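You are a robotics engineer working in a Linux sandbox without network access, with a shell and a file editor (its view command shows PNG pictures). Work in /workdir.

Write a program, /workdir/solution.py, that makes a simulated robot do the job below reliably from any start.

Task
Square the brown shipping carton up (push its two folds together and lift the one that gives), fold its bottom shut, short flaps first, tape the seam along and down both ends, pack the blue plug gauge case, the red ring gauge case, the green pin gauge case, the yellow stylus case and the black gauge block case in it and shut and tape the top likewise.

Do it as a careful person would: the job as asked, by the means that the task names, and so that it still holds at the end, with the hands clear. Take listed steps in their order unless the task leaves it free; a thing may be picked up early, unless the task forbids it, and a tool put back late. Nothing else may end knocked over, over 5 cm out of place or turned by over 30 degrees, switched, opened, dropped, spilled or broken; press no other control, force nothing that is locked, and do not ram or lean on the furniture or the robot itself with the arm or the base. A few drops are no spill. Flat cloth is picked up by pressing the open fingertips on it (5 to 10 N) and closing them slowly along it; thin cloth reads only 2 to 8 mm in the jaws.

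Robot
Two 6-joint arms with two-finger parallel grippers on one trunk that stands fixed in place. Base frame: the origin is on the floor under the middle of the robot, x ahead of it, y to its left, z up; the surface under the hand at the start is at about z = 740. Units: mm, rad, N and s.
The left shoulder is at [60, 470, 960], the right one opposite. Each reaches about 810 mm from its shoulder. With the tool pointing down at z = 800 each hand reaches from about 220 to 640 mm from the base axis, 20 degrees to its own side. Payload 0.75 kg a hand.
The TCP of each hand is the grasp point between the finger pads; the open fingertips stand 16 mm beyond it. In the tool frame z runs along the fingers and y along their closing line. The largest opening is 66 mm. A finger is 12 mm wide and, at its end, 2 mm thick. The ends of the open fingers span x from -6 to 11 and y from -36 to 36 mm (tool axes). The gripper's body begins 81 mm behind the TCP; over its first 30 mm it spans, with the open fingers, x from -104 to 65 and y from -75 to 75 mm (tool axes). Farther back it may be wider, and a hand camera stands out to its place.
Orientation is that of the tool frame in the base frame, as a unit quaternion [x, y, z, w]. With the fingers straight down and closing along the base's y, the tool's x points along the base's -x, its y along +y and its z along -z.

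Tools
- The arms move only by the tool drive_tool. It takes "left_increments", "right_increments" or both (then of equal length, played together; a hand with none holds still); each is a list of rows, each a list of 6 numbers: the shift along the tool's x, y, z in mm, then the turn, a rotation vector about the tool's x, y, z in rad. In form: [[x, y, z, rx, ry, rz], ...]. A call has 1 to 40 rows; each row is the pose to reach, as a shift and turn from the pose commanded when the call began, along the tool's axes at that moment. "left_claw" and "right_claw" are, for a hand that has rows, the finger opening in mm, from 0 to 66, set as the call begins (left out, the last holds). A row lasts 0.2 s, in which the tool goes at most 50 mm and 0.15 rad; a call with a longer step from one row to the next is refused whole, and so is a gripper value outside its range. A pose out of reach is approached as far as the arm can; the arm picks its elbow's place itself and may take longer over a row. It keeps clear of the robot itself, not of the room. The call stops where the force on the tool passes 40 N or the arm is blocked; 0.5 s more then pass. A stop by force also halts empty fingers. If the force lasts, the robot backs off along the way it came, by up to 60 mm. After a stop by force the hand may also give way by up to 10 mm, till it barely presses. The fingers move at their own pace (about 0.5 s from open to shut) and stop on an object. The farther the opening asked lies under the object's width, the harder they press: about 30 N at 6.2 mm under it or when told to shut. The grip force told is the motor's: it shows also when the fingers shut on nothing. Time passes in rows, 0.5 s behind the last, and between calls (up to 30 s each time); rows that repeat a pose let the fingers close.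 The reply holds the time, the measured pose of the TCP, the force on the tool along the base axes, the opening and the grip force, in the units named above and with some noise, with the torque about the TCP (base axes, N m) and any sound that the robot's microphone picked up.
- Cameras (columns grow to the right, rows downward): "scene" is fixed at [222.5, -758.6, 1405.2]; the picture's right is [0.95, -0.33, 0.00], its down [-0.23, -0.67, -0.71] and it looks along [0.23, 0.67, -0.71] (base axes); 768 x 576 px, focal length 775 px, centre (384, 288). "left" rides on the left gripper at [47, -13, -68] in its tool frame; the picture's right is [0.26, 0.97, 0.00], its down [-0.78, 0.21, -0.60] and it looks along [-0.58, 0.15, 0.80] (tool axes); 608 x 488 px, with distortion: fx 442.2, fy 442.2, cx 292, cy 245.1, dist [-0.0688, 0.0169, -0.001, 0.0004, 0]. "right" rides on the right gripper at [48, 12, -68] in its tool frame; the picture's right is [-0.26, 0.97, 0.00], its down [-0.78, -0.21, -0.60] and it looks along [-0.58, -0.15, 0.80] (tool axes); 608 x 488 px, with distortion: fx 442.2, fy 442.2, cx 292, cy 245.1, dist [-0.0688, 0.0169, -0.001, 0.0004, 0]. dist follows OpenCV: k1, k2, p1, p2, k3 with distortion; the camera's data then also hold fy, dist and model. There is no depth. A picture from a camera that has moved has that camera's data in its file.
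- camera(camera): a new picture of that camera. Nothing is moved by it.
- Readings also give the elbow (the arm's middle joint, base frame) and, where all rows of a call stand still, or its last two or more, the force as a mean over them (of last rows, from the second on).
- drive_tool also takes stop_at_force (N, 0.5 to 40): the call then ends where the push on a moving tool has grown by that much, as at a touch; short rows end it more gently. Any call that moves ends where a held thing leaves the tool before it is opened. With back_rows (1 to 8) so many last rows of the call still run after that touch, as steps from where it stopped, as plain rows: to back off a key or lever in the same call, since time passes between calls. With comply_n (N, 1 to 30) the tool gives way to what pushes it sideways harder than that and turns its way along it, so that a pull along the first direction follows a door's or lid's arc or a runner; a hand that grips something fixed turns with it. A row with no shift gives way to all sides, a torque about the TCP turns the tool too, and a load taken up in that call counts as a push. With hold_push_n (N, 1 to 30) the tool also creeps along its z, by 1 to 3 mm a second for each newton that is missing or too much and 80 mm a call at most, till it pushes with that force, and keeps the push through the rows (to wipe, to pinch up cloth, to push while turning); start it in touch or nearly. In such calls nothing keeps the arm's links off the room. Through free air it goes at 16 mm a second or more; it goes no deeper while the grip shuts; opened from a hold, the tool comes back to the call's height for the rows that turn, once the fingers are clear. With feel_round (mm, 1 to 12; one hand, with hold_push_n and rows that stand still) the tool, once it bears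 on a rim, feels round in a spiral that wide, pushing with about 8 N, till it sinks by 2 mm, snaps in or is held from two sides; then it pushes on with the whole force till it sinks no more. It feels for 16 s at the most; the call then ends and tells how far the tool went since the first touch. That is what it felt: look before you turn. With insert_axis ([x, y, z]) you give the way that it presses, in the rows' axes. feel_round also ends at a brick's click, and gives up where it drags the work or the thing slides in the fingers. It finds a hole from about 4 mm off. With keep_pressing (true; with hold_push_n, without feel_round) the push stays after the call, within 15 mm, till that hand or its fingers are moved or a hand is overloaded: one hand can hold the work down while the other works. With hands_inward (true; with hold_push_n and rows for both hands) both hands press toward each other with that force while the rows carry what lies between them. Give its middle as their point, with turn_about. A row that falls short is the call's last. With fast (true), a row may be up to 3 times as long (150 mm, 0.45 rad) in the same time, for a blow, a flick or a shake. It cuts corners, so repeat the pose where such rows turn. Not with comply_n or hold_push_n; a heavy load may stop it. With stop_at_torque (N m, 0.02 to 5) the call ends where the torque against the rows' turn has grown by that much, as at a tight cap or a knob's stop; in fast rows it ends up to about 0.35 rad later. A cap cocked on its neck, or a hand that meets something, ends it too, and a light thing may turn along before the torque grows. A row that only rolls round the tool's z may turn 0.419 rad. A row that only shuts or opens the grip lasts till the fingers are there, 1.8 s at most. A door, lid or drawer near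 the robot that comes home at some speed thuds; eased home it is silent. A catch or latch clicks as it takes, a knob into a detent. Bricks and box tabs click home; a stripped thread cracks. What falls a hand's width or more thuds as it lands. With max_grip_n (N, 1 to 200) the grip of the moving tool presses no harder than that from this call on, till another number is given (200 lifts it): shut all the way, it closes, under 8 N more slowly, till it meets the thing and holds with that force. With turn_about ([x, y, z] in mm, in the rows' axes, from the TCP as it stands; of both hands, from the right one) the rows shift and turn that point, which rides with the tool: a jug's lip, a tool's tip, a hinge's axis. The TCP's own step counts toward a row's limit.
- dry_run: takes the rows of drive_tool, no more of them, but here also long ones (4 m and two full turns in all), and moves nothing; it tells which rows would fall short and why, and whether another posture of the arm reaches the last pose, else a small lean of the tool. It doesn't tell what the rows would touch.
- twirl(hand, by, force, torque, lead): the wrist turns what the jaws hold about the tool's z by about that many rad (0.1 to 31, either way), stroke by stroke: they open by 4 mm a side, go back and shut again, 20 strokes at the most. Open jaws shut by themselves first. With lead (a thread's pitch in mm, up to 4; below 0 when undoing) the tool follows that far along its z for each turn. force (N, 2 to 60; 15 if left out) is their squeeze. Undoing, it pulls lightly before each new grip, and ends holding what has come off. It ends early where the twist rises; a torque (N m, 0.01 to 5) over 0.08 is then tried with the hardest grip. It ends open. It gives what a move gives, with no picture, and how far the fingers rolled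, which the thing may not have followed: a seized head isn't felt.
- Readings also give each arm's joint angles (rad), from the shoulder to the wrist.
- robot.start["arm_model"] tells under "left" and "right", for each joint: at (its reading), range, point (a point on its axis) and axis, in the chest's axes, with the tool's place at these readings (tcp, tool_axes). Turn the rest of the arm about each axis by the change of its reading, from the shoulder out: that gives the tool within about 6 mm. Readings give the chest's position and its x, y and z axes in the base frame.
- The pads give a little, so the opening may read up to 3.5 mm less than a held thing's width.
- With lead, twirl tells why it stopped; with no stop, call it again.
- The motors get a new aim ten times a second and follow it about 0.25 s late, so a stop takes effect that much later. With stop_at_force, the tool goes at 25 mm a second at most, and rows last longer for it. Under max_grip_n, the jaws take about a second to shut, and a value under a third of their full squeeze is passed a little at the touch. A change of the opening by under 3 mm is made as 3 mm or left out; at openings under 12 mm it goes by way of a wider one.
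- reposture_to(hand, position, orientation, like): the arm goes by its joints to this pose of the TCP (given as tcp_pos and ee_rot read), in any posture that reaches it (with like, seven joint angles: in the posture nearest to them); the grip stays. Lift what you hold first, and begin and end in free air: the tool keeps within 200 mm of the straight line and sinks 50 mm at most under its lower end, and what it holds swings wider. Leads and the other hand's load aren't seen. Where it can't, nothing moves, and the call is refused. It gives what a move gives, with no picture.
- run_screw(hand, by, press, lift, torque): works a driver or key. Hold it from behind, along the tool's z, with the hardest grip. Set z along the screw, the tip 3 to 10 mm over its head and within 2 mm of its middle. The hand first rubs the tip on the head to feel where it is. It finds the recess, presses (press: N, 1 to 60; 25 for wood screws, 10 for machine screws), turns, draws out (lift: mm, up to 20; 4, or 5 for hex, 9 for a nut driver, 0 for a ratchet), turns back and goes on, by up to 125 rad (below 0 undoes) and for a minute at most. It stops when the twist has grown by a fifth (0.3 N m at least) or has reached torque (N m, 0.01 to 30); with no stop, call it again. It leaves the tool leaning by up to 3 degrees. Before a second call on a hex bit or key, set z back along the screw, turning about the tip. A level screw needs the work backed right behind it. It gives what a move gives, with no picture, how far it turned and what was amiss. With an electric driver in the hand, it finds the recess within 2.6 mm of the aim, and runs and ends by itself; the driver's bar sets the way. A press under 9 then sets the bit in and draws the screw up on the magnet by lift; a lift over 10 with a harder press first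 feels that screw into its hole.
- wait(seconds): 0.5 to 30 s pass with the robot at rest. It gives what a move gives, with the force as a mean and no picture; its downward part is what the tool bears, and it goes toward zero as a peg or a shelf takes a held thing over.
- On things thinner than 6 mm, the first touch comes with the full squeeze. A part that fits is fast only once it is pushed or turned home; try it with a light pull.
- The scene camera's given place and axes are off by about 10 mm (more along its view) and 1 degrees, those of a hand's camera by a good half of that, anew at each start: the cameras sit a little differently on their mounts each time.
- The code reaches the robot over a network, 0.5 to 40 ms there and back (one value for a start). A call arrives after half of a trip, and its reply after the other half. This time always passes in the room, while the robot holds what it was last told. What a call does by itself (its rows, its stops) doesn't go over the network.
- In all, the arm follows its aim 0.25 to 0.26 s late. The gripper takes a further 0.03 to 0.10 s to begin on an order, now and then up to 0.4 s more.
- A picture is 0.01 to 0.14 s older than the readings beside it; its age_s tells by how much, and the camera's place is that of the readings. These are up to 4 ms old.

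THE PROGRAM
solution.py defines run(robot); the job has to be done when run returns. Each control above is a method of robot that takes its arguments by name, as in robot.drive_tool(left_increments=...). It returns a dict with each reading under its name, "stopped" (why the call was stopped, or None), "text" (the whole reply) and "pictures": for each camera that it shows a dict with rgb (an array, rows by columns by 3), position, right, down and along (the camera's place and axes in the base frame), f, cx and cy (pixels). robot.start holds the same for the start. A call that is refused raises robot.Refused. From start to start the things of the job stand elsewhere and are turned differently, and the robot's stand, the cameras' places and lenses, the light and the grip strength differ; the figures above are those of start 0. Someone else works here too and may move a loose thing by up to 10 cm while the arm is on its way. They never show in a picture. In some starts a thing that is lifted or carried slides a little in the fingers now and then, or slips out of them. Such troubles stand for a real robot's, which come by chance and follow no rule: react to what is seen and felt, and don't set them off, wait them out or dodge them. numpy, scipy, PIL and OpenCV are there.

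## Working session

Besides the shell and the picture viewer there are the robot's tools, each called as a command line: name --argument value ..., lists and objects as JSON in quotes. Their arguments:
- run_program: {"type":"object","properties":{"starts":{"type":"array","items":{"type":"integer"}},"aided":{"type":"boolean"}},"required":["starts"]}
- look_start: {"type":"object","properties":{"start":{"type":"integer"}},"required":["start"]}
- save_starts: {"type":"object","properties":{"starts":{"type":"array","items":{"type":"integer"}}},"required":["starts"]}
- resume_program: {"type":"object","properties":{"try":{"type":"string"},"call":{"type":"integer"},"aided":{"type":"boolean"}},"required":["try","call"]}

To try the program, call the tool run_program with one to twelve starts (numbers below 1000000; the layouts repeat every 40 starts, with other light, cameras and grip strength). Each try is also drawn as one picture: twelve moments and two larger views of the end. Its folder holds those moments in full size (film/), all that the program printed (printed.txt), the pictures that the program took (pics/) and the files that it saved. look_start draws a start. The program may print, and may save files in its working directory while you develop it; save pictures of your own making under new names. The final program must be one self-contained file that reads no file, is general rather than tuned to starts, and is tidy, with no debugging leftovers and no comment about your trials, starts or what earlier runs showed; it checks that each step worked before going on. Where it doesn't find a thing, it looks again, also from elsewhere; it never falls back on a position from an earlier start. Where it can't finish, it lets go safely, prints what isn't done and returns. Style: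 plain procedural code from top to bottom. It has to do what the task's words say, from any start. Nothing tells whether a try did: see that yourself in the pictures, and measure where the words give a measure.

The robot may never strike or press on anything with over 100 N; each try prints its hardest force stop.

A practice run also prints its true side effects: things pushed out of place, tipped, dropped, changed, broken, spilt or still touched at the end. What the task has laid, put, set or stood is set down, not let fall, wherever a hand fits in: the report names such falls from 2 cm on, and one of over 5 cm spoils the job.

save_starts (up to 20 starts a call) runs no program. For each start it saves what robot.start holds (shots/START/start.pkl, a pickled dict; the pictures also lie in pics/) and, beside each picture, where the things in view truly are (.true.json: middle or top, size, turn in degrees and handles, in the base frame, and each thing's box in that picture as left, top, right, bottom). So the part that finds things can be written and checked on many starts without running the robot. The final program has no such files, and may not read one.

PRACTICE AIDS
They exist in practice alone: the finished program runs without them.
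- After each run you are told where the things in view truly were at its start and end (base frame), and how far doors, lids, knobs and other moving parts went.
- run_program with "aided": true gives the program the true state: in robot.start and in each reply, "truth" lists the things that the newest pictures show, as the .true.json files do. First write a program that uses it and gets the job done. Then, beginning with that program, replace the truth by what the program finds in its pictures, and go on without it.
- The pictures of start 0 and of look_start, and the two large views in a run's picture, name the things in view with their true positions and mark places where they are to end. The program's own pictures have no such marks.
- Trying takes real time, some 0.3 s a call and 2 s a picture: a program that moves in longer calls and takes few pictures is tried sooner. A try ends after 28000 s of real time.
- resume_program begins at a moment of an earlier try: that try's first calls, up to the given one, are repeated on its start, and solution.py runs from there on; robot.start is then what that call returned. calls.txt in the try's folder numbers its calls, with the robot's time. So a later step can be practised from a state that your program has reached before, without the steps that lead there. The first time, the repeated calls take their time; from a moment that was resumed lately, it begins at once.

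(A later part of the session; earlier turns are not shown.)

```bash
cd /workdir; ls; wc dev/*.py; cat z.sh t.sh; cat dev/hx.py
```

```text
dev
last.sh
old
pics
pr.sh
runs
shots
solution.py
start0
t.sh
tmp
x.sh
y.sh
z.sh
   108    387   5596 dev/aid.py
    19     70   1364 dev/cam.py
     6     16    153 dev/head.py
    93    408   5260 dev/hx.py
   672   3966  30051 dev/job.py
    47    390   2142 dev/kin.py
   141    586   7920 dev/lib.py
   345   2123  14647 dev/mo.py
    22     72    937 dev/off.py
   339   2292  17523 dev/see.py
   286   2441  14900 dev/ways.py
  2078  12751 100493 total
#!/bin/bash
# z.sh last [run call]  : writes the development solution.py
echo "import sys; sys.path.insert(0,'/workdir/dev')
from hx import *
def run(robot): go(robot,$1${2:+,('$2',$3)})" > /workdir/solution.py
#!/bin/bash
# t.sh run-prefix [grep pattern] [width]
for d in /workdir/runs/$1*; do echo "--- $(basename $d)"; grep -E "${2:-.}" $d/trace.txt | cut -c1-${3:-210}; done
"""development harness: logs, truth comparison, checkpoints"""
import sys,pickle,time,traceback,inspect
sys.path.insert(0,'/workdir/dev')
import mo,see,ways,job
from job import *
from lib import carton_truth
np.set_printoptions(precision=1,suppress=True,linewidth=250)
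T={}; N=[0]; OUT=[None]; VIEWS=[]
def log(*a): print(*a,file=OUT[0],flush=True)
def ints(v): return '['+' '.join('%d'%round(float(a)) for a in v)+']'
def take(o):
    for t in o.get('truth',[]): T[t['name'].replace('brown shipping ','')]=dict(t,n=N[0])
def true_carton():
    C,R,th=carton_truth(S['now']['truth']); return C+80*(R[:,0]*np.cos(th)+R[:,2]*np.sin(th)),R,th
def angles():
    out=[]
    for k,t in sorted(T.items()):
        if t['n']==N[0] and 'now' in t and abs(t['now'])>3 and 'back wall' not in k and not('right wall' in k and T.get('carton left wall',{}).get('n')==N[0]): out.append(''.join(w[0] for w in k.split()[1:]).upper()+f"={t['now']:.0f}")
    try:
        M,R,th=true_carton(); u=-R[:,0]; out.append(f"M{ints(M)} y{np.degrees(np.arctan2(-u[0],u[1])):.0f} t{np.degrees(np.arcsin(u[2])):.0f},{np.degrees(np.arctan2(-R[2,1],R[2,2])):.0f}")
    except Exception: pass
    return ' '.join(out)
def truly(name):
    t=[t for k,t in T.items() if k.startswith(name) and ('gun' if 'tape' in name else 'case') in k]
    return f"{ints(t[0]['centre'])} y{t[0].get('yaw',0):.0f}"+('' if t[0]['n']==N[0] else ' old') if t else '?'
def where():
    return '<'.join([f.function for f in inspect.stack(0) if f.filename.endswith('job.py') and f.function not in('attempt','run','<lambda>','<listcomp>')][:2])
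def state(hs):
    s=''
    for h in hs:
        (p,R),(g,G)=pose(h),goal(h); t=S[h]['tip']
        s+=f" {h[0]}{ints(p+R@t)} e{ints(p+R@t-g-G@t)} F{ints(S['now'][h+'_ft_force'])} w{width(h):.0f}"
    return s
class Proxy:
    def __init__(s,r): s.r=r; s.start=r.start; s.Refused=r.Refused
    def __getattr__(s,name):
        def f(**k):
            o=getattr(s.r,name)(**k); N[0]+=1; take(o); S['now'].update(o)
            fs=[f.function for f in inspect.stack(0)]
            if name=='drive_tool' and ('travel' not in fs or o['stopped']) or name=='wait':
                log(f"#{N[0]} {where()}"+state([h for h in HANDS if h+'_increments' in k or name=='wait']),str(o['stopped'] or '')[:70],str(o.get('heard','')),'|',angles(),EXTRA[0]())
            for key in o:
                if 'out of reach' in key: log('  >>',N[0],key,o[key])
            return o
        return f
EXTRA=[lambda:'']
def plain(): return {k:dict(v,undo=None) if k in HANDS else v for k,v in S.items() if k not in('robot','now')}
_snap=see.snap
def snap(hand):
    v=_snap(hand); pickle.dump(dict(v,n=N[0],where=where(),truth=S['now'].get('truth'),width=width(hand),rests=S.get('rests on'),carton=S.get('carton')),open(f'view_{N[0]:04d}.pkl','wb')); return v
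job.snap=snap
_attempt=job.attempt
def attempt(step,*a):
    pickle.dump(plain(),open(f'at_{N[0]}_{INDEX[0]}.pkl','wb')); log(f'=== step {INDEX[0]} {step.__name__} call {N[0]} t={S["now"]["time_s"]:.0f} real {time.time()-T0:.0f}')
    def inner(*a):
        try: return step(*a)
        except Exception as e:
            log('  !!',where(),repr(e)[:200],[f'{f.name}:{f.lineno}' for f in traceback.extract_tb(e.__traceback__)[1:]]); raise
    inner.__name__=step.__name__; inner.__doc__=step.__doc__
    try: return _attempt(inner,*a)
    finally: INDEX[0]+=1
job.attempt=attempt; INDEX=[0]; T0=time.time()
def dbg(*a): log('   .',N[0],*[ints(v) if isinstance(v,np.ndarray) else round(v,2) if isinstance(v,float) else v for v in a])
def dbg_carton(x,q): log(f"   . {N[0]} locate {S['rests on']} {ints(x[:2])} {ints(np.degrees(x[2:]))} q{q:.2f} | {angles()}")
def true_gun():
    t=T.get('red tape gun')
    if not t or t['n']!=N[0]: return 'gun unseen'
    p,R=pose('right'); c,h=np.array(t['centre']),np.array(t['handles'][0])
    d=c-h; y=R[:,1]-(R[:,1]@d)*d/(d@d); d=unit(d); y=unit(y); ang=np.arctan2(17,89)
    a=d*np.cos(ang)-y*np.sin(ang); gy=d*np.sin(ang)+y*np.cos(ang)
    r=c+141*a-52*gy; al=R.T@a
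    out=f"roller{ints(r)} sw{np.degrees(np.arctan2(al[0],al[2])):.0f} rock{np.degrees(np.arcsin(-al[1])):.0f}"
    try:
        M,C,_=true_carton(); u=-C[:,0]; out+=f" rel{ints([-(r-M)@u,(r-M)@np.cross(u,Z),r[2]-M[2]-52.3])}"
    except Exception: pass
    return out
EXTRA[0]=lambda: true_gun() if S['right']['load'][0]>1.9 else ''
see.dbg=dbg; job.true_gun=true_gun; job.dbg=dbg; job.dbg_carton=dbg_carton; job.truly=truly; job.ints=ints
def go(robot,last=99,resume=None,then=None):
    import glob
    OUT[0]=open('trace.txt','w'); robot=Proxy(robot); begin(robot); take(robot.start)
    try:
        if resume:
            f=glob.glob(f'/workdir/runs/{resume[0]}/at_{resume[1]}_*.pkl')[0]; S.update(pickle.load(open(f,'rb')))
            N[0]=resume[1]; INDEX[0]=int(f[:-4].split('_')[-1]); take(robot.start)
        for step in job.STEPS[INDEX[0]:last+1]:
            if not attempt(*step): log('GAVE UP'); return
        pickle.dump(plain(),open(f'at_{N[0]}_{INDEX[0]}.pkl','wb')); log(f'=== end call {N[0]} t={S["now"]["time_s"]:.0f} real {time.time()-T0:.0f}')
        if then: then()
    except Exception as e:
        log('FAILED',traceback.format_exc())
    finally:
        pickle.dump(plain(),open('last.pkl','wb'))
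```

```bash
cd /workdir; cat dev/mo.py
```

```text
import numpy as np
from scipy.spatial.transform import Rotation

X, Y, Z = np.eye(3)
rad = np.radians
HANDS = ('left', 'right')
SIDE = {'left': -1.0, 'right': 1.0}
SHOULDER = {'left': np.array([60., 470., 960.]), 'right': np.array([60., -470., 960.])}
UPPER, FORE, WRIST = np.hypot(60, 300), 300., 199.8
BEND = np.arctan2(60, 300)
LIMITS = np.array([[-3.0, 3.0], [-1.77, 1.19], [0.1, 3.05], [-3.0, 3.0], [0.2, 2.16], [-3.0, 3.0]])
FLANGE = np.array([[0, 0, 1.], [0, 1, 0], [-1, 0, 0]])
STIFFNESS = np.array([165., 200., 330., 70., 130., 16.])
SAG = np.array([0, 0.0027, 0.0014, 0.007, 0.004, 0])
FRICTION = np.array([0.003, 0.0072, 0.0075, 0.003, 0.004, 0.003])
GEARING = np.array([0.0003, 0.0015, 0.0002, 0.0005, 0.0005, 0])
HAND_BALLS = [[0, -55, -92, 26], [0, 55, -92, 26], [0, 0, -95, 36], [60, -15, -68, 16], [60, 15, -68, 16], [60, 0, -90, 28],
              [-55, 0, -117, 33], [-88, 0, -117, 33], [0, 0, -145, 42], [0, 0, -200, 48]]
PIVOT = np.array([0, 0, 11.5])
S = {}


class Trouble(Exception):
    pass


def check(fine, complaint):
    if not fine:
        raise Trouble(complaint)


def unit(v):
    v = np.asarray(v, float)
    return v / np.linalg.norm(v)


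def mat(r):
    return Rotation.from_rotvec(r).as_matrix()


def rot(axis, angle):
    x, y, z = unit(axis)
    K = np.array([[0, -z, y], [z, 0, -x], [-y, x, 0]])
    return np.eye(3) + np.sin(angle) * K + (1 - np.cos(angle)) * K @ K


def rotvec(R):
    return Rotation.from_matrix(R).as_rotvec()


def frame(z, x):
    z = unit(z)
    x = unit(np.asarray(x, float) - np.dot(x, z) * z)
    return np.column_stack([x, np.cross(z, x), z])


def chain(hand, q):
    s, (foot, G) = SIDE[hand], S[hand]['foot']
    A = G @ rot(Z, s * q[0])
    elbow = foot + A @ rot(Y, q[1]) @ [60., 0, 300.]
    B = A @ rot(Y, q[1] + q[2] - np.pi / 2)
    wrist = elbow + B[:, 0] * FORE
    C = B @ rot(X, s * q[3])
    D = C @ rot(Y, q[4])
    R = D @ rot(X, s * q[5]) @ FLANGE
    points = np.array([foot, foot, elbow, wrist, wrist, wrist])
    axes = np.array([s * G[:, 2], A[:, 1], A[:, 1], s * B[:, 0], C[:, 1], s * D[:, 0]])
    return wrist + R[:, 2] * WRIST, R, points, axes


def fk(hand, q):
    return chain(hand, q)[:2]


def ik(hand, p, R):
    s, (foot, G) = SIDE[hand], S[hand]['foot']
    w = (np.asarray(p) - R[:, 2] * WRIST - foot) @ G
    d = min(np.linalg.norm(w), UPPER + FORE - 0.001)
    q1 = np.arctan2(w[1], w[0])
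    q2 = np.arctan2(np.hypot(w[0], w[1]), w[2]) - np.arccos((UPPER**2 + d * d - FORE**2) / (2 * UPPER * d)) - BEND
    q3 = np.pi - np.arccos((UPPER**2 + FORE**2 - d * d) / (2 * UPPER * FORE)) + BEND
    M = (G @ rot(Z, q1) @ rot(Y, q2 + q3 - np.pi / 2)).T @ R @ FLANGE.T
    return np.array([s * q1, q2, q3, s * np.arctan2(M[1, 0], -M[2, 0]), np.arccos(np.clip(M[0, 0], -1, 1)),
                     s * np.arctan2(M[0, 1], M[0, 2])])


def spare_reach(hand, p, R):
    return UPPER + FORE - 2 - np.linalg.norm(p - R[:, 2] * WRIST - S[hand]['foot'][0])


def margin(hand, p, R):
    """How many mm of reach an arm has to spare in a pose; 0.01 rad to a joint's limit counts as 1 mm."""
    q = ik(hand, p, R) - S[hand]['offset']
    return min(100 * (q - LIMITS[:, 0]).min(), 100 * (LIMITS[:, 1] - q).min(), spare_reach(hand, p, R))


def reachable(hand, p, R, push=(0, 0, 0)):
    """This pose, leaned a few degrees about the tip if the arm falls short of it."""
    tip = p + R @ S[hand]['tip']
    for _ in range(24):
        if spare_reach(hand, p, R) < 0:
            R = rot(np.cross(p - R[:, 2] * WRIST - tip, SHOULDER[hand] - tip), rad(0.5)) @ R
            p = tip - R @ S[hand]['tip']
    return p, R, np.asarray(push, float)


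def torques(points, axes, at, force):
    return np.sum(np.cross((at - points) / 1000, force) * axes, axis=1)


def weight_torques(hand, q):
    p, R, points, axes = chain(hand, q)
    g = torques(points, axes, points[3] + 100 * R[:, 2], 9.8 * Z)
    g[:3] += torques(points, axes, (points[2] + points[3]) / 2, 7.8 * Z)[:3]
    g[:2] += torques(points, axes, (points[0] + points[2]) / 2, 9.8 * Z)[:2]
    return g


def call(name, **arguments):
    try:
        reply = getattr(S['robot'], name)(**arguments)
    except S['robot'].Refused as refusal:
        raise Trouble(str(refusal))
    S['now'].update(reply)
    S['heard'] += str(reply.get('heard', ''))
    return reply


def width(hand):
    return S['now'][hand + '_gripper_width']


def reading(hand):
    return np.array(S['now'][hand + '_tcp_pos'], float), Rotation.from_quat(S['now'][hand + '_ee_rot']).as_matrix()


def joints(hand):
    (p, R), (foot, G) = reading(hand), S[hand]['foot']
    return ik(hand, foot + G @ (p - SHOULDER[hand]), G @ R) + S[hand]['offset']


def pose(hand):
    return fk(hand, joints(hand))


def goal(hand):
    return fk(hand, S[hand]['q'])


def restart(hand):
    """Commands the arm to stay where it is, so that its commanded pose is known again."""
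    S[hand].update(q=joints(hand), slip=np.zeros(6), trim=np.zeros(6))
    p, R = S[hand]['sent'] = command(hand, S[hand]['q'], np.zeros(3))
    call('reposture_to', hand=hand, position=p.tolist(), orientation=Rotation.from_matrix(R).as_quat().tolist(),
         like=list(S['now'][hand + '_joint angles']))


def command(hand, q, push):
    """The pose to send so that the soft, rubbing joints come to q while the tool pushes with this force."""
    arm = S[hand]
    arm['slip'] = np.clip(arm['slip'] + (q - arm['q']) / 0.004, -1, 1)
    arm['q'], arm['push'] = q, push
    p, R, points, axes = chain(hand, q)
    load = torques(points, axes, p + R @ arm['tip'], push) + torques(points, axes, p + R @ arm['load'][1], arm['load'][0] * Z)
    g = weight_torques(hand, q)
    give = load / STIFFNESS + SAG * g + (FRICTION + GEARING * np.abs(g + load)) * arm['slip']
    (p, R), (foot, G) = fk(hand, q - arm['offset'] + give + arm['trim']), arm['foot']
    return SHOULDER[hand] + (p - foot) @ G, G.T @ R


def play(tracks, **options):
    """tracks: for each hand a list of (joint angles, push), one for each row."""
    poses = {h: [S[h]['sent']] for h in tracks}
    for row in zip(*tracks.values()):
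        steps = {h: (*poses[h][-1], *command(h, *aim)) for h, aim in zip(tracks, row)}
        n = int(max(max(np.linalg.norm(p1 - p0) / 48, np.linalg.norm(rotvec(R1 @ R0.T)) / 0.145) for p0, R0, p1, R1 in steps.values())) + 1
        for h, (p0, R0, p1, R1) in steps.items():
            poses[h] += [(p0 + t * (p1 - p0), mat(t * rotvec(R1 @ R0.T)) @ R0) for t in np.arange(1, n + 1) / n]
    for first in range(1, len(poses[h]), 40):
        arguments = dict(options)
        for hand, way in poses.items():
            p0, R0 = way[first - 1]
            arguments[hand + '_increments'] = [np.r_[R0.T @ (p - p0), rotvec(R0.T @ R)].tolist() for p, R in way[first:first + 40]]
            S[hand]['sent'] = way[first:first + 40][-1]
        reply = call('drive_tool', **arguments)
        stopped = reply['stopped'] or next((key for key in reply if 'out of reach' in key), None)
        if stopped:
            for hand in tracks:
                restart(hand)
            raise Trouble(stopped)


def move(left=None, right=None, speed=25., turn=0.1, hold=0, by_joints=False, **options):
    """Takes the hands through lists of (position, axes) or (position, axes, push)."""
    ways = {h: [(*goal(h), S[h]['push'])] + [reachable(h, *pose) for pose in way] for h, way in (('left', left), ('right', right)) if way}
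    if any(spare_reach(h, *pose[:2]) < -2 for h in ways for pose in ways[h]):
        raise Trouble('an arm does not reach that far')
    tracks = {h: [] for h in ways}
    for i in range(len(next(iter(ways.values()))) - 1):
        def between(h, t):
            (p0, R0, f0), (p1, R1, f1) = ways[h][i:i + 2]
            if by_joints:
                return (1 - t) * ik(h, p0, R0) + t * ik(h, p1, R1), f0 + t * (f1 - f0)
            return ik(h, p0 + t * (p1 - p0), mat(t * rotvec(R1 @ R0.T)) @ R0), f0 + t * (f1 - f0)
        need = 0
        for h in ways:
            P = [fk(h, between(h, t)[0]) for t in np.linspace(0, 1, 7)]
            need = max(need, np.linalg.norm(ways[h][i + 1][2] - ways[h][i][2]) / 6,
                       *[6 * max(np.linalg.norm(b[0] - a[0]) / speed, np.linalg.norm(rotvec(b[1] @ a[1].T)) / turn) for a, b in zip(P, P[1:])])
        n = int(need) + 1
        for h in ways:
            tracks[h] += [between(h, (j + 1) / n) for j in range(n)]
    for h, track in tracks.items():
        Q = np.array([q for q, _ in track])
        within = np.clip(Q, *(LIMITS + [-0.03, 0.02]).T + S[h]['offset'])
        check(max(map(length, Q, within)) < 25 and np.abs(np.diff([S[h]['q'], *Q], axis=0)).max() < 1, f'the {h} arm cannot go there')
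        track[:] = [(q, push) for q, (_, push) in zip(within, track)]
        track += track[-1:] * hold
    play(tracks, **options)


def settle(*hands, within=2.5):
    for _ in range(3):
        off = [h for h in hands if np.linalg.norm(np.subtract(*[p + R @ S[h]['tip'] for p, R in (pose(h), goal(h))])) > within]
        if not off:
            return
        for h in off:
            miss = S[h]['q'] - joints(h)
            short = miss * S[h]['slip'] > 0
            S[h]['trim'] = S[h]['trim'] + np.clip(miss, -0.02, 0.02) * np.where(short, 1, 0.5)
            S[h]['slip'] = np.where(np.abs(miss) > 0.002, np.sign(miss), S[h]['slip'])
        play({h: [(S[h]['q'], S[h]['push'])] for h in off})


def balls(hand, q, opening, held=()):
    """Spheres (x, y, z, radius) that wrap the hand, its load and the forearm."""
    p, R, points, _ = chain(hand, q)
    local = np.array([[2, s * (opening / 2 + out), z, r] for s in (-1, 1) for out, z, r in ((2, 8, 9), (8, -20, 17), (12, -50, 22))]
                     + HAND_BALLS + list(held), float)
    forearm = [np.r_[points[3] + t * (points[2] - points[3]), 45] for t in (0.25, 0.5, 0.75, 1)]
    return np.vstack([np.c_[p + local[:, :3] @ R.T, local[:, 3]], forearm])


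def distances(points, skip=()):
    """From each point to each of the boxes that wrap the known things."""
    boxes = [box for name, boxes in S['things'].items() if name not in skip for box in boxes]
    centres, axes, halves = (np.array(column) for column in zip(*boxes))
    d = np.abs(np.einsum('nbi,bij->nbj', points[:, None] - centres, axes)) - halves
    return np.linalg.norm(np.maximum(d, 0), axis=2) + np.minimum(d.max(axis=2), 0)


def gaps(hand, q, opening):
    """From each sphere of an arm to each sphere of the other arm and to each known thing."""
    B, other = balls(hand, q, opening, S[hand]['held']), S['other arm']
    return np.hstack([np.linalg.norm(B[:, None, :3] - other[:, :3], axis=2) - other[:, 3], distances(B[:, :3])]) - B[:, 3:]


def mind_other(hand):
    other = HANDS[hand == 'left']
    S['other arm'] = balls(other, S[other]['q'], width(other), S[other]['held'])


def room(ways, opening=66, skip=('carton', 'table')):
    """Yields how many mm the arms have to spare along these ways."""
    poses = [(hand, *pose[:2]) for hand, way in ways.items() for pose in way]
    for hand, p, R in poses:
        yield margin(hand, p, R)
    for hand, p, R in poses:
        B = balls(hand, ik(hand, p, R), opening)
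        yield (distances(B[:, :3], skip) - B[:, 3:]).min()


def choose(options, rooms, enough=15):
    """Of (cost, option) pairs the option that is best by its least room minus its cost."""
    best, chosen = -np.inf, None
    for cost, option in sorted(options, key=lambda pair: pair[0]):
        least = enough
        if least - cost <= best:
            break
        for spare in rooms(option):
            least = min(least, spare)
            if least < 0 or least - cost <= best:
                break
        else:
            best, chosen = least - cost, option
    return chosen


def length(a, b):
    """About how many mm an arm sweeps between two postures."""
    return np.abs((b - a) * [450, 450, 350, 120, 220, 90]).sum()


def travel(hand, to, opening=None, **options):
    """Takes one hand to a pose round everything that is known to stand in the way."""
    mind_other(hand)
    S[hand]['trim'] = np.zeros(6)
    if opening is not None:
        options[hand + '_claw'] = opening
    first, last, opening = S[hand]['q'], ik(hand, *reachable(hand, *to)[:2]), max(width(hand), opening or 0)
    need = np.minimum(np.minimum(gaps(hand, first, opening), gaps(hand, last, opening)) - 4, 25)

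    def free(a, b):
        steps = np.linspace(0, 1, int(length(a, b) / 30) + 3)[1:]
        return all((gaps(hand, a + t * (b - a), opening) >= need).all() for t in steps[np.argsort(np.abs(steps - 0.5))])

    rng = np.random.default_rng(0)
    nodes, ways = [first], [[]]
    ends, backs = [last], [[last]]
    way = [last] if free(first, last) else None
    for spread in np.repeat([0.15, 0.3, 0.5, 0.8], 4):
        if way:
            break
        tries = first + rng.uniform(-0.1, 1.1, (25, 1)) * (last - first) + rng.normal(size=(25, 6)) * spread - [0, spread / 2, 0, 0, 0, 0]
        for q in sorted(np.clip(tries, LIMITS[:, 0] + [0.1, 0.1, 0.4, 0.1, 0.1, 0.1], LIMITS[:, 1] - 0.1), key=lambda q: length(first, q) + length(q, last)):
            if (gaps(hand, q, opening) < need).any():
                continue
            i, j = (next((k for k in np.argsort([length(n, q) for n in tree])[:3] if free(tree[k], q)), None) for tree in (nodes, ends))
            if i is not None and j is not None:
                way = ways[i] + [q] + backs[j]
                break
            if i is not None:
                nodes.append(q), ways.append(ways[i] + [q])
            if j is not None:
                ends.append(q), backs.append([q] + backs[j])
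    if not way:
        raise Trouble(f'no free way for the {hand} arm')
    move(**{hand: [fk(hand, q) for q in way]}, by_joints=True, **{'speed': 40, 'turn': 0.14, **options})


def trust(hand, errors):
    """Takes on the errors of the joint readings (6), of the camera's mount (3 + 3) and of the arm's foot (3 + 2)."""
    S[hand].update(offset=errors[:6], mount=(errors[6:9], mat(errors[9:12])), foot=(SHOULDER[hand] + errors[12:15], mat([*errors[15:], 0])))


def carry(hand, tip=(2, 0, 16), load=(0, PIVOT), held=(), undo=None):
    """Notes a hand's working point, the weight and middle of its load, the spheres that wrap this, and how to set it down again."""
    S[hand].update(tip=np.array(tip, float), load=load, held=list(held), undo=undo)


def begin(robot):
    S.update(robot=robot, now=dict(robot.start), things=dict(shoulders=[(at - 60 * Z, np.eye(3), np.array([50, 50, 110])) for at in SHOULDER.values()]), heard='', tries=0, left={}, right={})
    for hand in HANDS:
        carry(hand)
        trust(hand, np.zeros(17))
```

```bash
cd /workdir; cat dev/see.py
```

```text
import cv2
from scipy.ndimage import map_coordinates
from scipy.optimize import least_squares
from scipy.sparse import coo_matrix
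from scipy.sparse.csgraph import connected_components
from mo import *

TABLE = 740.
LEVELS = np.array([TABLE, TABLE + 12.8])
HEIGHTS = dict(side=TABLE + 83.5, flaps=TABLE + 131, bottom=TABLE + 52.3)
CASES = dict(blue=(90, 36, 28), red=(48, 48, 30), green=(52, 48, 32), yellow=(75, 36, 26), black=(50, 40, 28))
ANY = (-180, 180)
COLOURS = dict(brown=((38, 72), (0.19, 9), (0.15, 9)), red=((-25, 22), (0.25, 9), (0.15, 9)), yellow=((69, 105), (0.25, 9), (0.2, 9)),
               green=((120, 180), (0.15, 9), (0.12, 9)), blue=((-150, -105), (0.22, 9), (0.15, 9)), black=(ANY, (0, 0.15), (0.62, 9)),
               scarlet=((-25, 20), (0.55, 9), (0.15, 9)), grey=(ANY, (0, 0.25), (0.2, 0.68)), plain=(ANY, (0, 0.2), (0, 9)), white=(ANY, (0, 0.12), (0.7, 9)))


def snap(hand):
    picture = call('camera', camera=hand)['pictures'][hand]
    p, R = reading(hand)
    axes = Rotation.from_matrix(np.column_stack([picture['right'], picture['down'], picture['along']])).as_matrix()
    return aim(dict(hand=hand, rgb=picture['rgb'], q=joints(hand) - S[hand]['offset'], mount=(R.T @ (picture['position'] - p), R.T @ axes),
                    focal=np.array([picture['f'], picture['fy']]), centre=np.array([picture['cx'], picture['cy']]), dist=picture['dist']))


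def learn_camera(hand, views):
    """Which pixels the fingers leave clear, and which colour the bare table has in this camera."""
    pictures = np.array([v['rgb'] for v in views if v['hand'] == hand])
    pixels = pictures[:, ::8, ::8].reshape(-1, 3).astype(np.float32)
    pixels = pixels[pixels.max(axis=1) < 250]
    pixels = pixels[pixels[:, 2] > np.percentile(pixels[:, 2], 75)]
    S[hand].update(clear=cv2.erode(np.uint8(np.sort(pictures.max(axis=3), axis=0)[-2] > 90) * 255, np.ones((7, 7))),
                   white=np.median(pixels / pixels[:, 1:2], axis=0), lens=next(v['mount'] for v in views if v['hand'] == hand))


def aim(view):
    arm = S[view['hand']]
    p, R = fk(view['hand'], view['q'] + arm['offset'])
    view['eye'], view['axes'] = p + R @ (view['mount'][0] + arm['mount'][0]), R @ view['mount'][1] @ arm['mount'][1]
    return view


def project(view, points):
    c = (np.asarray(points) - view['eye']) @ view['axes']
    n = c[..., :2] / np.maximum(c[..., 2:], 1)
    r = np.minimum((n * n).sum(axis=-1, keepdims=True), 2)
    k1, k2, p1, p2, _ = view['dist']
    return (n * (1 + r * (k1 + r * k2) + 2 * (n @ [p2, p1])[..., None]) + r * [p2, p1]) * view['focal'] + view['centre']


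def sample(view, image, points):
    pixels = project(view, points).astype(np.float32)
    return cv2.remap(image, pixels[..., 0], pixels[..., 1], cv2.INTER_LINEAR)


def grid(low, high, step, z):
    x, y = np.meshgrid(np.arange(low[0], high[0], step), np.arange(low[1], high[1], step), indexing='ij')
    return np.dstack([x, y, np.full_like(x, z)])


def features(view):
    """Distinct spots of a picture as seen from above: their places on the table, rays in the camera's axes, and looks."""
    middle = view['eye'] + view['axes'][:, 2] * (TABLE - view['eye'][2]) / view['axes'][2, 2]
    points = grid(middle - 350, middle + 350, 0.7, TABLE + 5)
    grey = cv2.GaussianBlur(cv2.cvtColor(view['rgb'], cv2.COLOR_RGB2GRAY), (0, 0), 0.6)
    inside = cv2.erode(sample(view, S[view['hand']]['clear'], points), np.ones((9, 9)))
    spots, looks = cv2.SIFT_create(1500, contrastThreshold=0.012).detectAndCompute(sample(view, grey, points), inside)
    places = points[0, 0] + np.array([[s.pt[1], s.pt[0], 0] for s in spots]) * 0.7
    rays = (places - view['eye']) @ view['axes']
    return places, rays / np.linalg.norm(rays, axis=1, keepdims=True), looks


def matches(views):
    """For all spots their view and ray; the pairs of spots that look alike; and which pairs lie in one plane."""
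    found = [features(v) for v in views]
    first = np.cumsum([0] + [len(f[0]) for f in found])
    pairs, flat = [], []
    for i, (places, _, looks) in enumerate(found):
        for j in range(i):
            alike = np.array([(a.queryIdx, a.trainIdx) for a, b in cv2.BFMatcher().knnMatch(looks, found[j][2], k=2)
                              if a.distance < 0.78 * b.distance and np.linalg.norm(places[a.queryIdx] - found[j][0][a.trainIdx]) < 160])
            if len(alike) >= 12:
                good = cv2.findHomography(places[alike[:, 0], :2], found[j][0][alike[:, 1], :2], cv2.RANSAC, 4.0)[1].ravel() > 0
                pairs += list(alike + first[[i, j]])
                flat += list(good & (good.sum() >= 10))
    return np.repeat(np.arange(len(views)), np.diff(first)), np.vstack([f[1] for f in found]), np.array(pairs), np.array(flat)


def triangulate(views, seen, rays, spot):
    """The points that the rays meet in, and by how many pixels each ray misses its point."""
    eyes = np.array([v['eye'] for v in views])[seen]
    rays = np.einsum('nij,nj->ni', np.array([v['axes'] for v in views])[seen], rays)
    across = np.eye(3) - rays[:, :, None] * rays[:, None]
    gather = coo_matrix((np.ones(len(spot)), (spot, np.arange(len(spot))))).tocsr()
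    points = np.linalg.solve((gather @ across.reshape(-1, 9)).reshape(-1, 3, 3) + 1e-9 * np.eye(3),
                             (gather @ np.einsum('nij,nj->ni', across, eyes))[..., None])[..., 0]
    d = points[spot] - eyes
    return points, np.cross(rays, d) / np.linalg.norm(d, axis=1, keepdims=True) * views[0]['focal'][0]


def calibrate(views):
    """Finds the errors of both arms that make all views agree."""
    spread = np.array([0.04] * 6 + [6.] * 3 + [0.01] * 3 + [3.] * 3 + [0.006] * 2)
    seen, rays, pairs, good = matches(views)
    x = np.zeros(34)

    def meet(x, sightings):
        for hand, errors in zip(HANDS, x.reshape(2, 17) * spread):
            trust(hand, errors)
        return triangulate([aim(v) for v in views], *sightings)

    def misses(x):
        points, miss = meet(x, sightings)
        return np.r_[(miss * weight[spot, None]).ravel(), (points[:, 2] - level) * pull, x * 0.7]

    for scales in ((30, 10, 4, 2), (2, 1.2, 1, 1)):
        spot = connected_components(coo_matrix((np.ones(good.sum()), pairs[good].T), shape=(len(seen),) * 2))[1]
        keep = np.bincount(spot)[spot] >= 3
        spot = np.unique(spot[keep], return_inverse=True)[1]
        sightings = seen[keep], rays[keep], spot
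        for scale in scales:
            points, miss = meet(x, sightings)
            worst = np.zeros(len(points))
            np.maximum.at(worst, spot, np.linalg.norm(miss, axis=1))
            weight = 1 / np.sqrt(1 + (worst / scale) ** 4)
            off = points[:, 2, None] - LEVELS
            off -= max(np.arange(-7, 7, 0.25), key=lambda dz: weight @ np.exp(-((off - dz) / 1.5) ** 2).sum(axis=1))
            level = LEVELS[np.abs(off).argmin(axis=1)]
            pull = 0.25 * weight * (np.abs(off).min(axis=1) < 1.8) * (scale < 2)
            x = least_squares(misses, x, max_nfev=3).x
        miss = meet(x, (seen[pairs].ravel(), rays[pairs].reshape(-1, 3), np.repeat(np.arange(len(pairs)), 2)))[1]
        good = np.linalg.norm(miss[::2], axis=1) < 0.9
    if np.mean(worst < 2) < 0.6:
        raise Trouble('the pictures do not agree with each other')
    meet(x, sightings)


def tints(view):
    """Hue in degrees, colourfulness and lightness of each pixel, with the bare table as white."""
    if 'tints' not in view:
        rgb = cv2.GaussianBlur(view['rgb'].astype(np.float32), (0, 0), 0.9) / S[view['hand']]['white']
        a, b = np.log((rgb[..., 0] + 8) / (rgb[..., 1] + 8)), np.log((rgb[..., 1] + 8) / (rgb[..., 2] + 8))
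        light = rgb.max(axis=2)
        view['tints'] = np.degrees(np.arctan2(b, a)), np.hypot(a, b), light / max(np.percentile(light, 97), 190)
    return view['tints']


def filled(mask):
    return cv2.drawContours(mask, cv2.findContours(mask, cv2.RETR_EXTERNAL, cv2.CHAIN_APPROX_SIMPLE)[0], -1, 1, -1)


def patch(view, colour):
    """Where a picture shows this colour, and where it can be told at all."""
    hue, strength, light = tints(view)
    hues, strengths, lights = COLOURS[colour]
    mask = np.uint8((hue >= hues[0]) & (hue <= hues[1]) & (strength >= strengths[0]) & (strength <= strengths[1]) & (light >= lights[0]) & (light <= lights[1]))
    known = S[view['hand']]['clear'] // 255 if hues == ANY else np.uint8((light > 0.36) | (mask > 0))
    mask = cv2.morphologyEx(cv2.morphologyEx(mask & known, cv2.MORPH_OPEN, np.ones((2, 2))), cv2.MORPH_CLOSE, np.ones((5, 5)))
    if colour == 'black':
        mask = dark_labels(mask, np.uint8((strength < 0.15) & (light < 0.58)))
    elif colour not in ('brown', 'white', 'plain'):
        mask = filled(mask)
    known = cv2.morphologyEx(cv2.morphologyEx(known | mask, cv2.MORPH_CLOSE, np.ones((5, 5))), cv2.MORPH_OPEN, np.ones((5, 5)))
    return mask, cv2.erode(known, np.ones((7, 7)), borderValue=0)


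def dark_labels(white, dark):
    """The white labels that have a dark, colourless rim: the black case is known by its label."""
    labels = np.zeros_like(white)
    for outline in cv2.findContours(white, cv2.RETR_LIST, cv2.CHAIN_APPROX_SIMPLE)[0]:
        if 100 < cv2.contourArea(outline) < 15000:
            label = cv2.fillConvexPoly(np.zeros_like(white), cv2.convexHull(outline), 1)
            if white[label > 0].mean() > 0.5 and dark[cv2.dilate(label, np.ones((7, 7))) > cv2.dilate(label, np.ones((3, 3)))].mean() > 0.85:
                labels |= label
    return labels


def overview(views, colour, points):
    """For points in the room, the share of the views in which they have this colour."""
    votes = sum(sample(v, np.float32(np.dstack([m * k, k])), points) for v in views for m, k in [patch(v, colour)])
    return votes[..., 0] / np.maximum(votes[..., 1], 0.9)


def block(centre, axes, half):
    corners = np.array([[-1, -1], [1, -1], [1, 1], [-1, 1], ])
    return [centre + (np.insert(corners, k, s, axis=1) * half) @ axes.T for k in range(3) for s in (-1, 1)]


def rims(faces, n=12):
    """Points all round the rim of each face."""
    return np.array([f if len(f) > 4 else (f[:, None] + (np.roll(f, -1, axis=0) - f)[:, None] * np.arange(n)[:, None] / n).reshape(-1, 3) for f in faces])


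def search(share, points, shape, yaws):
    """The place and turn at which a shape, seen from above, covers a colour best and has none of it round about."""
    step = points[1, 0, 0] - points[0, 0, 0]
    best = []
    for yaw in yaws:
        outline = rims(shape([0, 0, yaw]))[..., 1::-1] / step
        n = int(np.abs(outline).max()) + 8
        inside = np.zeros((2 * n + 1, 2 * n + 1), np.float32)
        for face in outline:
            cv2.fillPoly(inside, [np.int32(np.round(face + n))], 1)
        around = cv2.dilate(inside, np.ones((13, 13))) - cv2.dilate(inside, np.ones((3, 3)))
        score = cv2.filter2D(np.float32(share), -1, inside / inside.sum() - around / around.sum(), borderType=cv2.BORDER_CONSTANT)
        best.append((score.max(), *points.reshape(-1, 3)[score.argmax(), :2], yaw))
    return np.array(max(best)[1:]), max(best)[0]


def fit(views, colour, shape, guess, spread, reach=25, slack=3):
    """Moves a shape till its outline lies on the outline of a colour. Returns its figures and the share of the outline that agrees."""
    maps = []
    for view in views:
        mask, known = patch(view, colour)
        far = cv2.distanceTransform(1 - (cv2.morphologyEx(mask, cv2.MORPH_GRADIENT, cv2.getStructuringElement(cv2.MORPH_CROSS, (3, 3))) & known), cv2.DIST_L2, 5)
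        maps.append((view, np.minimum(far + 0.5, 200) * (1 - 2. * mask), known))

    def misses(x):
        points = rims(shape(guess + x * spread))
        return np.r_[np.concatenate([map_coordinates(far, project(v, points[on]).T[::-1], order=1, mode='nearest') for (v, far, _), on in zip(maps, chosen)]), x]

    x = np.zeros(len(guess))
    for scale in np.maximum(reach / 2.5 ** np.arange(5), 1.5):
        points, chosen = rims(shape(guess + x * spread)), []
        for view, _, known in maps:
            pixels = np.int32(np.round(project(view, points)))
            drawn = np.zeros_like(known)
            for face in pixels:
                cv2.fillPoly(drawn, [face], 1)
            drawn = filled(cv2.morphologyEx(drawn, cv2.MORPH_CLOSE, np.ones((9, 9))))
            rim = known & (1 - cv2.erode(drawn, np.ones((3, 3))))
            chosen.append(rim[np.clip(pixels[..., 1], 0, len(rim) - 1), np.clip(pixels[..., 0], 0, rim.shape[1] - 1)] > 0)
        if sum(on.sum() for on in chosen) < 12:
            return guess, 0.
        x = least_squares(misses, x, loss='cauchy', f_scale=scale, bounds=(-3, 3), max_nfev=8).x
    return guess + x * spread, np.mean(np.abs(misses(x)[:-len(x)]) < slack)


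def level(x, z):
    return np.array([x[0], x[1], z]), rot(Z, x[2])


def sides(x):
    """The directions away from the robot and to its left, as a thing is turned."""
    return rot(Z, x[2]).T[:2]


def top_of(x):
    return np.r_[x[:2], HEIGHTS[S['rests on']] + 52.3]


def on_seam(views, x):
    """The figures of the shut carton, shifted and turned onto the dark line between its flaps if this shows."""
    w, u = sides(x)
    along, across = np.meshgrid(np.arange(-110., 110), np.arange(-20, 20.1, 0.5))
    reds = [sample(v, np.float32(v['rgb'][..., 0]), top_of(x) + u * along[..., None] + w * across[..., None]) for v in views]
    dark = np.mean([np.clip(1 - red / (np.median(red, axis=0) + 1), 0, 0.3) for red in reds], axis=0)
    score, shift, turn = max((dark[np.int32(40.5 + 2 * (shift - turn * along[0])), np.arange(220)].mean(), shift, turn)
                             for shift in np.arange(-10, 10.1, 0.5) for turn in np.arange(-0.08, 0.081, 0.005))
    dbg('seam', score, shift, np.degrees(turn))
    return x + np.r_[shift * w[:2], turn, np.zeros(5)] * (score > 0.05)


def tape_tint(view, x):
    """How much redder than the board beside it the strip's place is, in steps from the right end over the top to the left end."""
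    w, u = sides(x)
    along, across = np.meshgrid(np.arange(-8.5, 9) * 19.3, np.arange(-44., 45, 2))
    points = top_of(x) + u * np.clip(along, -118.5, 118.5)[..., None] - Z * np.maximum(np.abs(along) - 116, 0)[..., None] + w * across[..., None]
    rgb = sample(view, cv2.GaussianBlur(np.float32(view['rgb']), (0, 0), 1), points) + 4
    red, off = np.log(rgb[..., 0] / rgb[..., 1]), np.abs(across[:, 0])
    return np.median(red[off < 16], axis=0) - np.median(red[off > 31], axis=0)


def carton_faces(middle, axes, shear, upper, lower):
    """Walls and flaps of the carton. The flaps' angles run near, left, far, right."""
    w, u, v = axes.T
    wall = w * np.sin(shear) - u * np.cos(shear)
    corners = [middle + 80 * a * wall + 115 * b * u for a, b in ((-1, -1), (-1, 1), (1, 1), (1, -1))]
    faces = []
    for i, (t, high) in enumerate(zip((u, wall, -u, -wall), (50.5, 47, 50.5, 47))):
        a, b, out = corners[i], corners[(i + 1) % 4], np.cross(v, t)
        faces.append(np.array([a - 3 * t - high * v, b + 3 * t - high * v, b + 3 * t + high * v, a - 3 * t + high * v]) + 3.5 * out)
        for up, angle in ((v, upper[i]), (-v, lower)):
            flap = 80 * (up * np.cos(angle) - out * np.sin(angle))
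            faces.append(np.array([a + t, b - t, b - t + flap, a + t + flap]) + high * up + 1.75 * (out * (1 + np.cos(angle)) + up * np.sin(angle)))
    return faces


def carton_shape(x):
    """x: place, turn, the angle between the walls, and the angles of the four flaps that are being worked on."""
    middle, axes = level(x, HEIGHTS[S['rests on']])
    if S['rests on'] == 'side':
        middle, axes = middle - 80 * (1 - np.sin(x[3])) * Z, axes @ rot(Y, -np.pi / 2)
    return carton_faces(middle, axes, x[3], x[4:], np.pi / 2 * (S['rests on'] == 'bottom'))


def flat_shape(x):
    return carton_shape(np.r_[x, rad(2), np.zeros(4)])


def tray_shape(x):
    return block(*level(x, TABLE + 8), np.array([135, 95, 8]))


def case_shape(colour, floor=TABLE + 4):
    half = np.array(CASES[colour]) / 2
    if colour == 'black':
        return lambda x: block(*level(x, floor + 2 * half[2]), np.array([21, 10.5, 0]))[-1:]
    return lambda x: block(*level(x, floor + half[2]), half)


def gun_faces(origin, axes):
    """The red parts of the tape gun, about the middle of its roll at the height of the handle's middle."""
    a = np.arange(48) * np.pi / 24
    return block(origin + axes @ [-124, -26, 0], axes, np.array([64, 11, 15])) + [origin + np.c_[37 * np.cos(a), 37 * np.sin(a), 27 + 0 * a] @ axes.T]


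def gun_shape(x):
    return gun_faces(*level(x, TABLE + 29))


def held_axes(swing, rock):
    """The gun's axes in the tool's frame, when it has swung about the closing line and rocked between the fingers."""
    return rot(Y, rad(swing)) @ rot(X, rad(rock)) @ np.column_stack([Z, Y, -X])


def held_shape(x):
    """x: swing, the roller's distance along the gun and to its side, and rock."""
    axes = held_axes(x[0], x[3])
    return gun_faces(PIVOT + axes @ [x[1] - 106, 26, x[2]], axes)


def find(views, colour, shape, z, low, high, yaws=range(-90, 90, 6)):
    """Place and turn of a thing that lies between two corners, or None."""
    points = grid((max(low[0], S['edge'] - 140 * (colour == 'brown')), low[1]), high, 2.5, z)
    guess, score = search(overview(views, colour, points), points, shape, rad(yaws))
    x, agrees = fit(views, colour, shape, guess, np.array([15, 15, 0.2]))
    S['dbg'] = score, agrees
    return x if score > 0.25 and agrees > 0.55 else None
```

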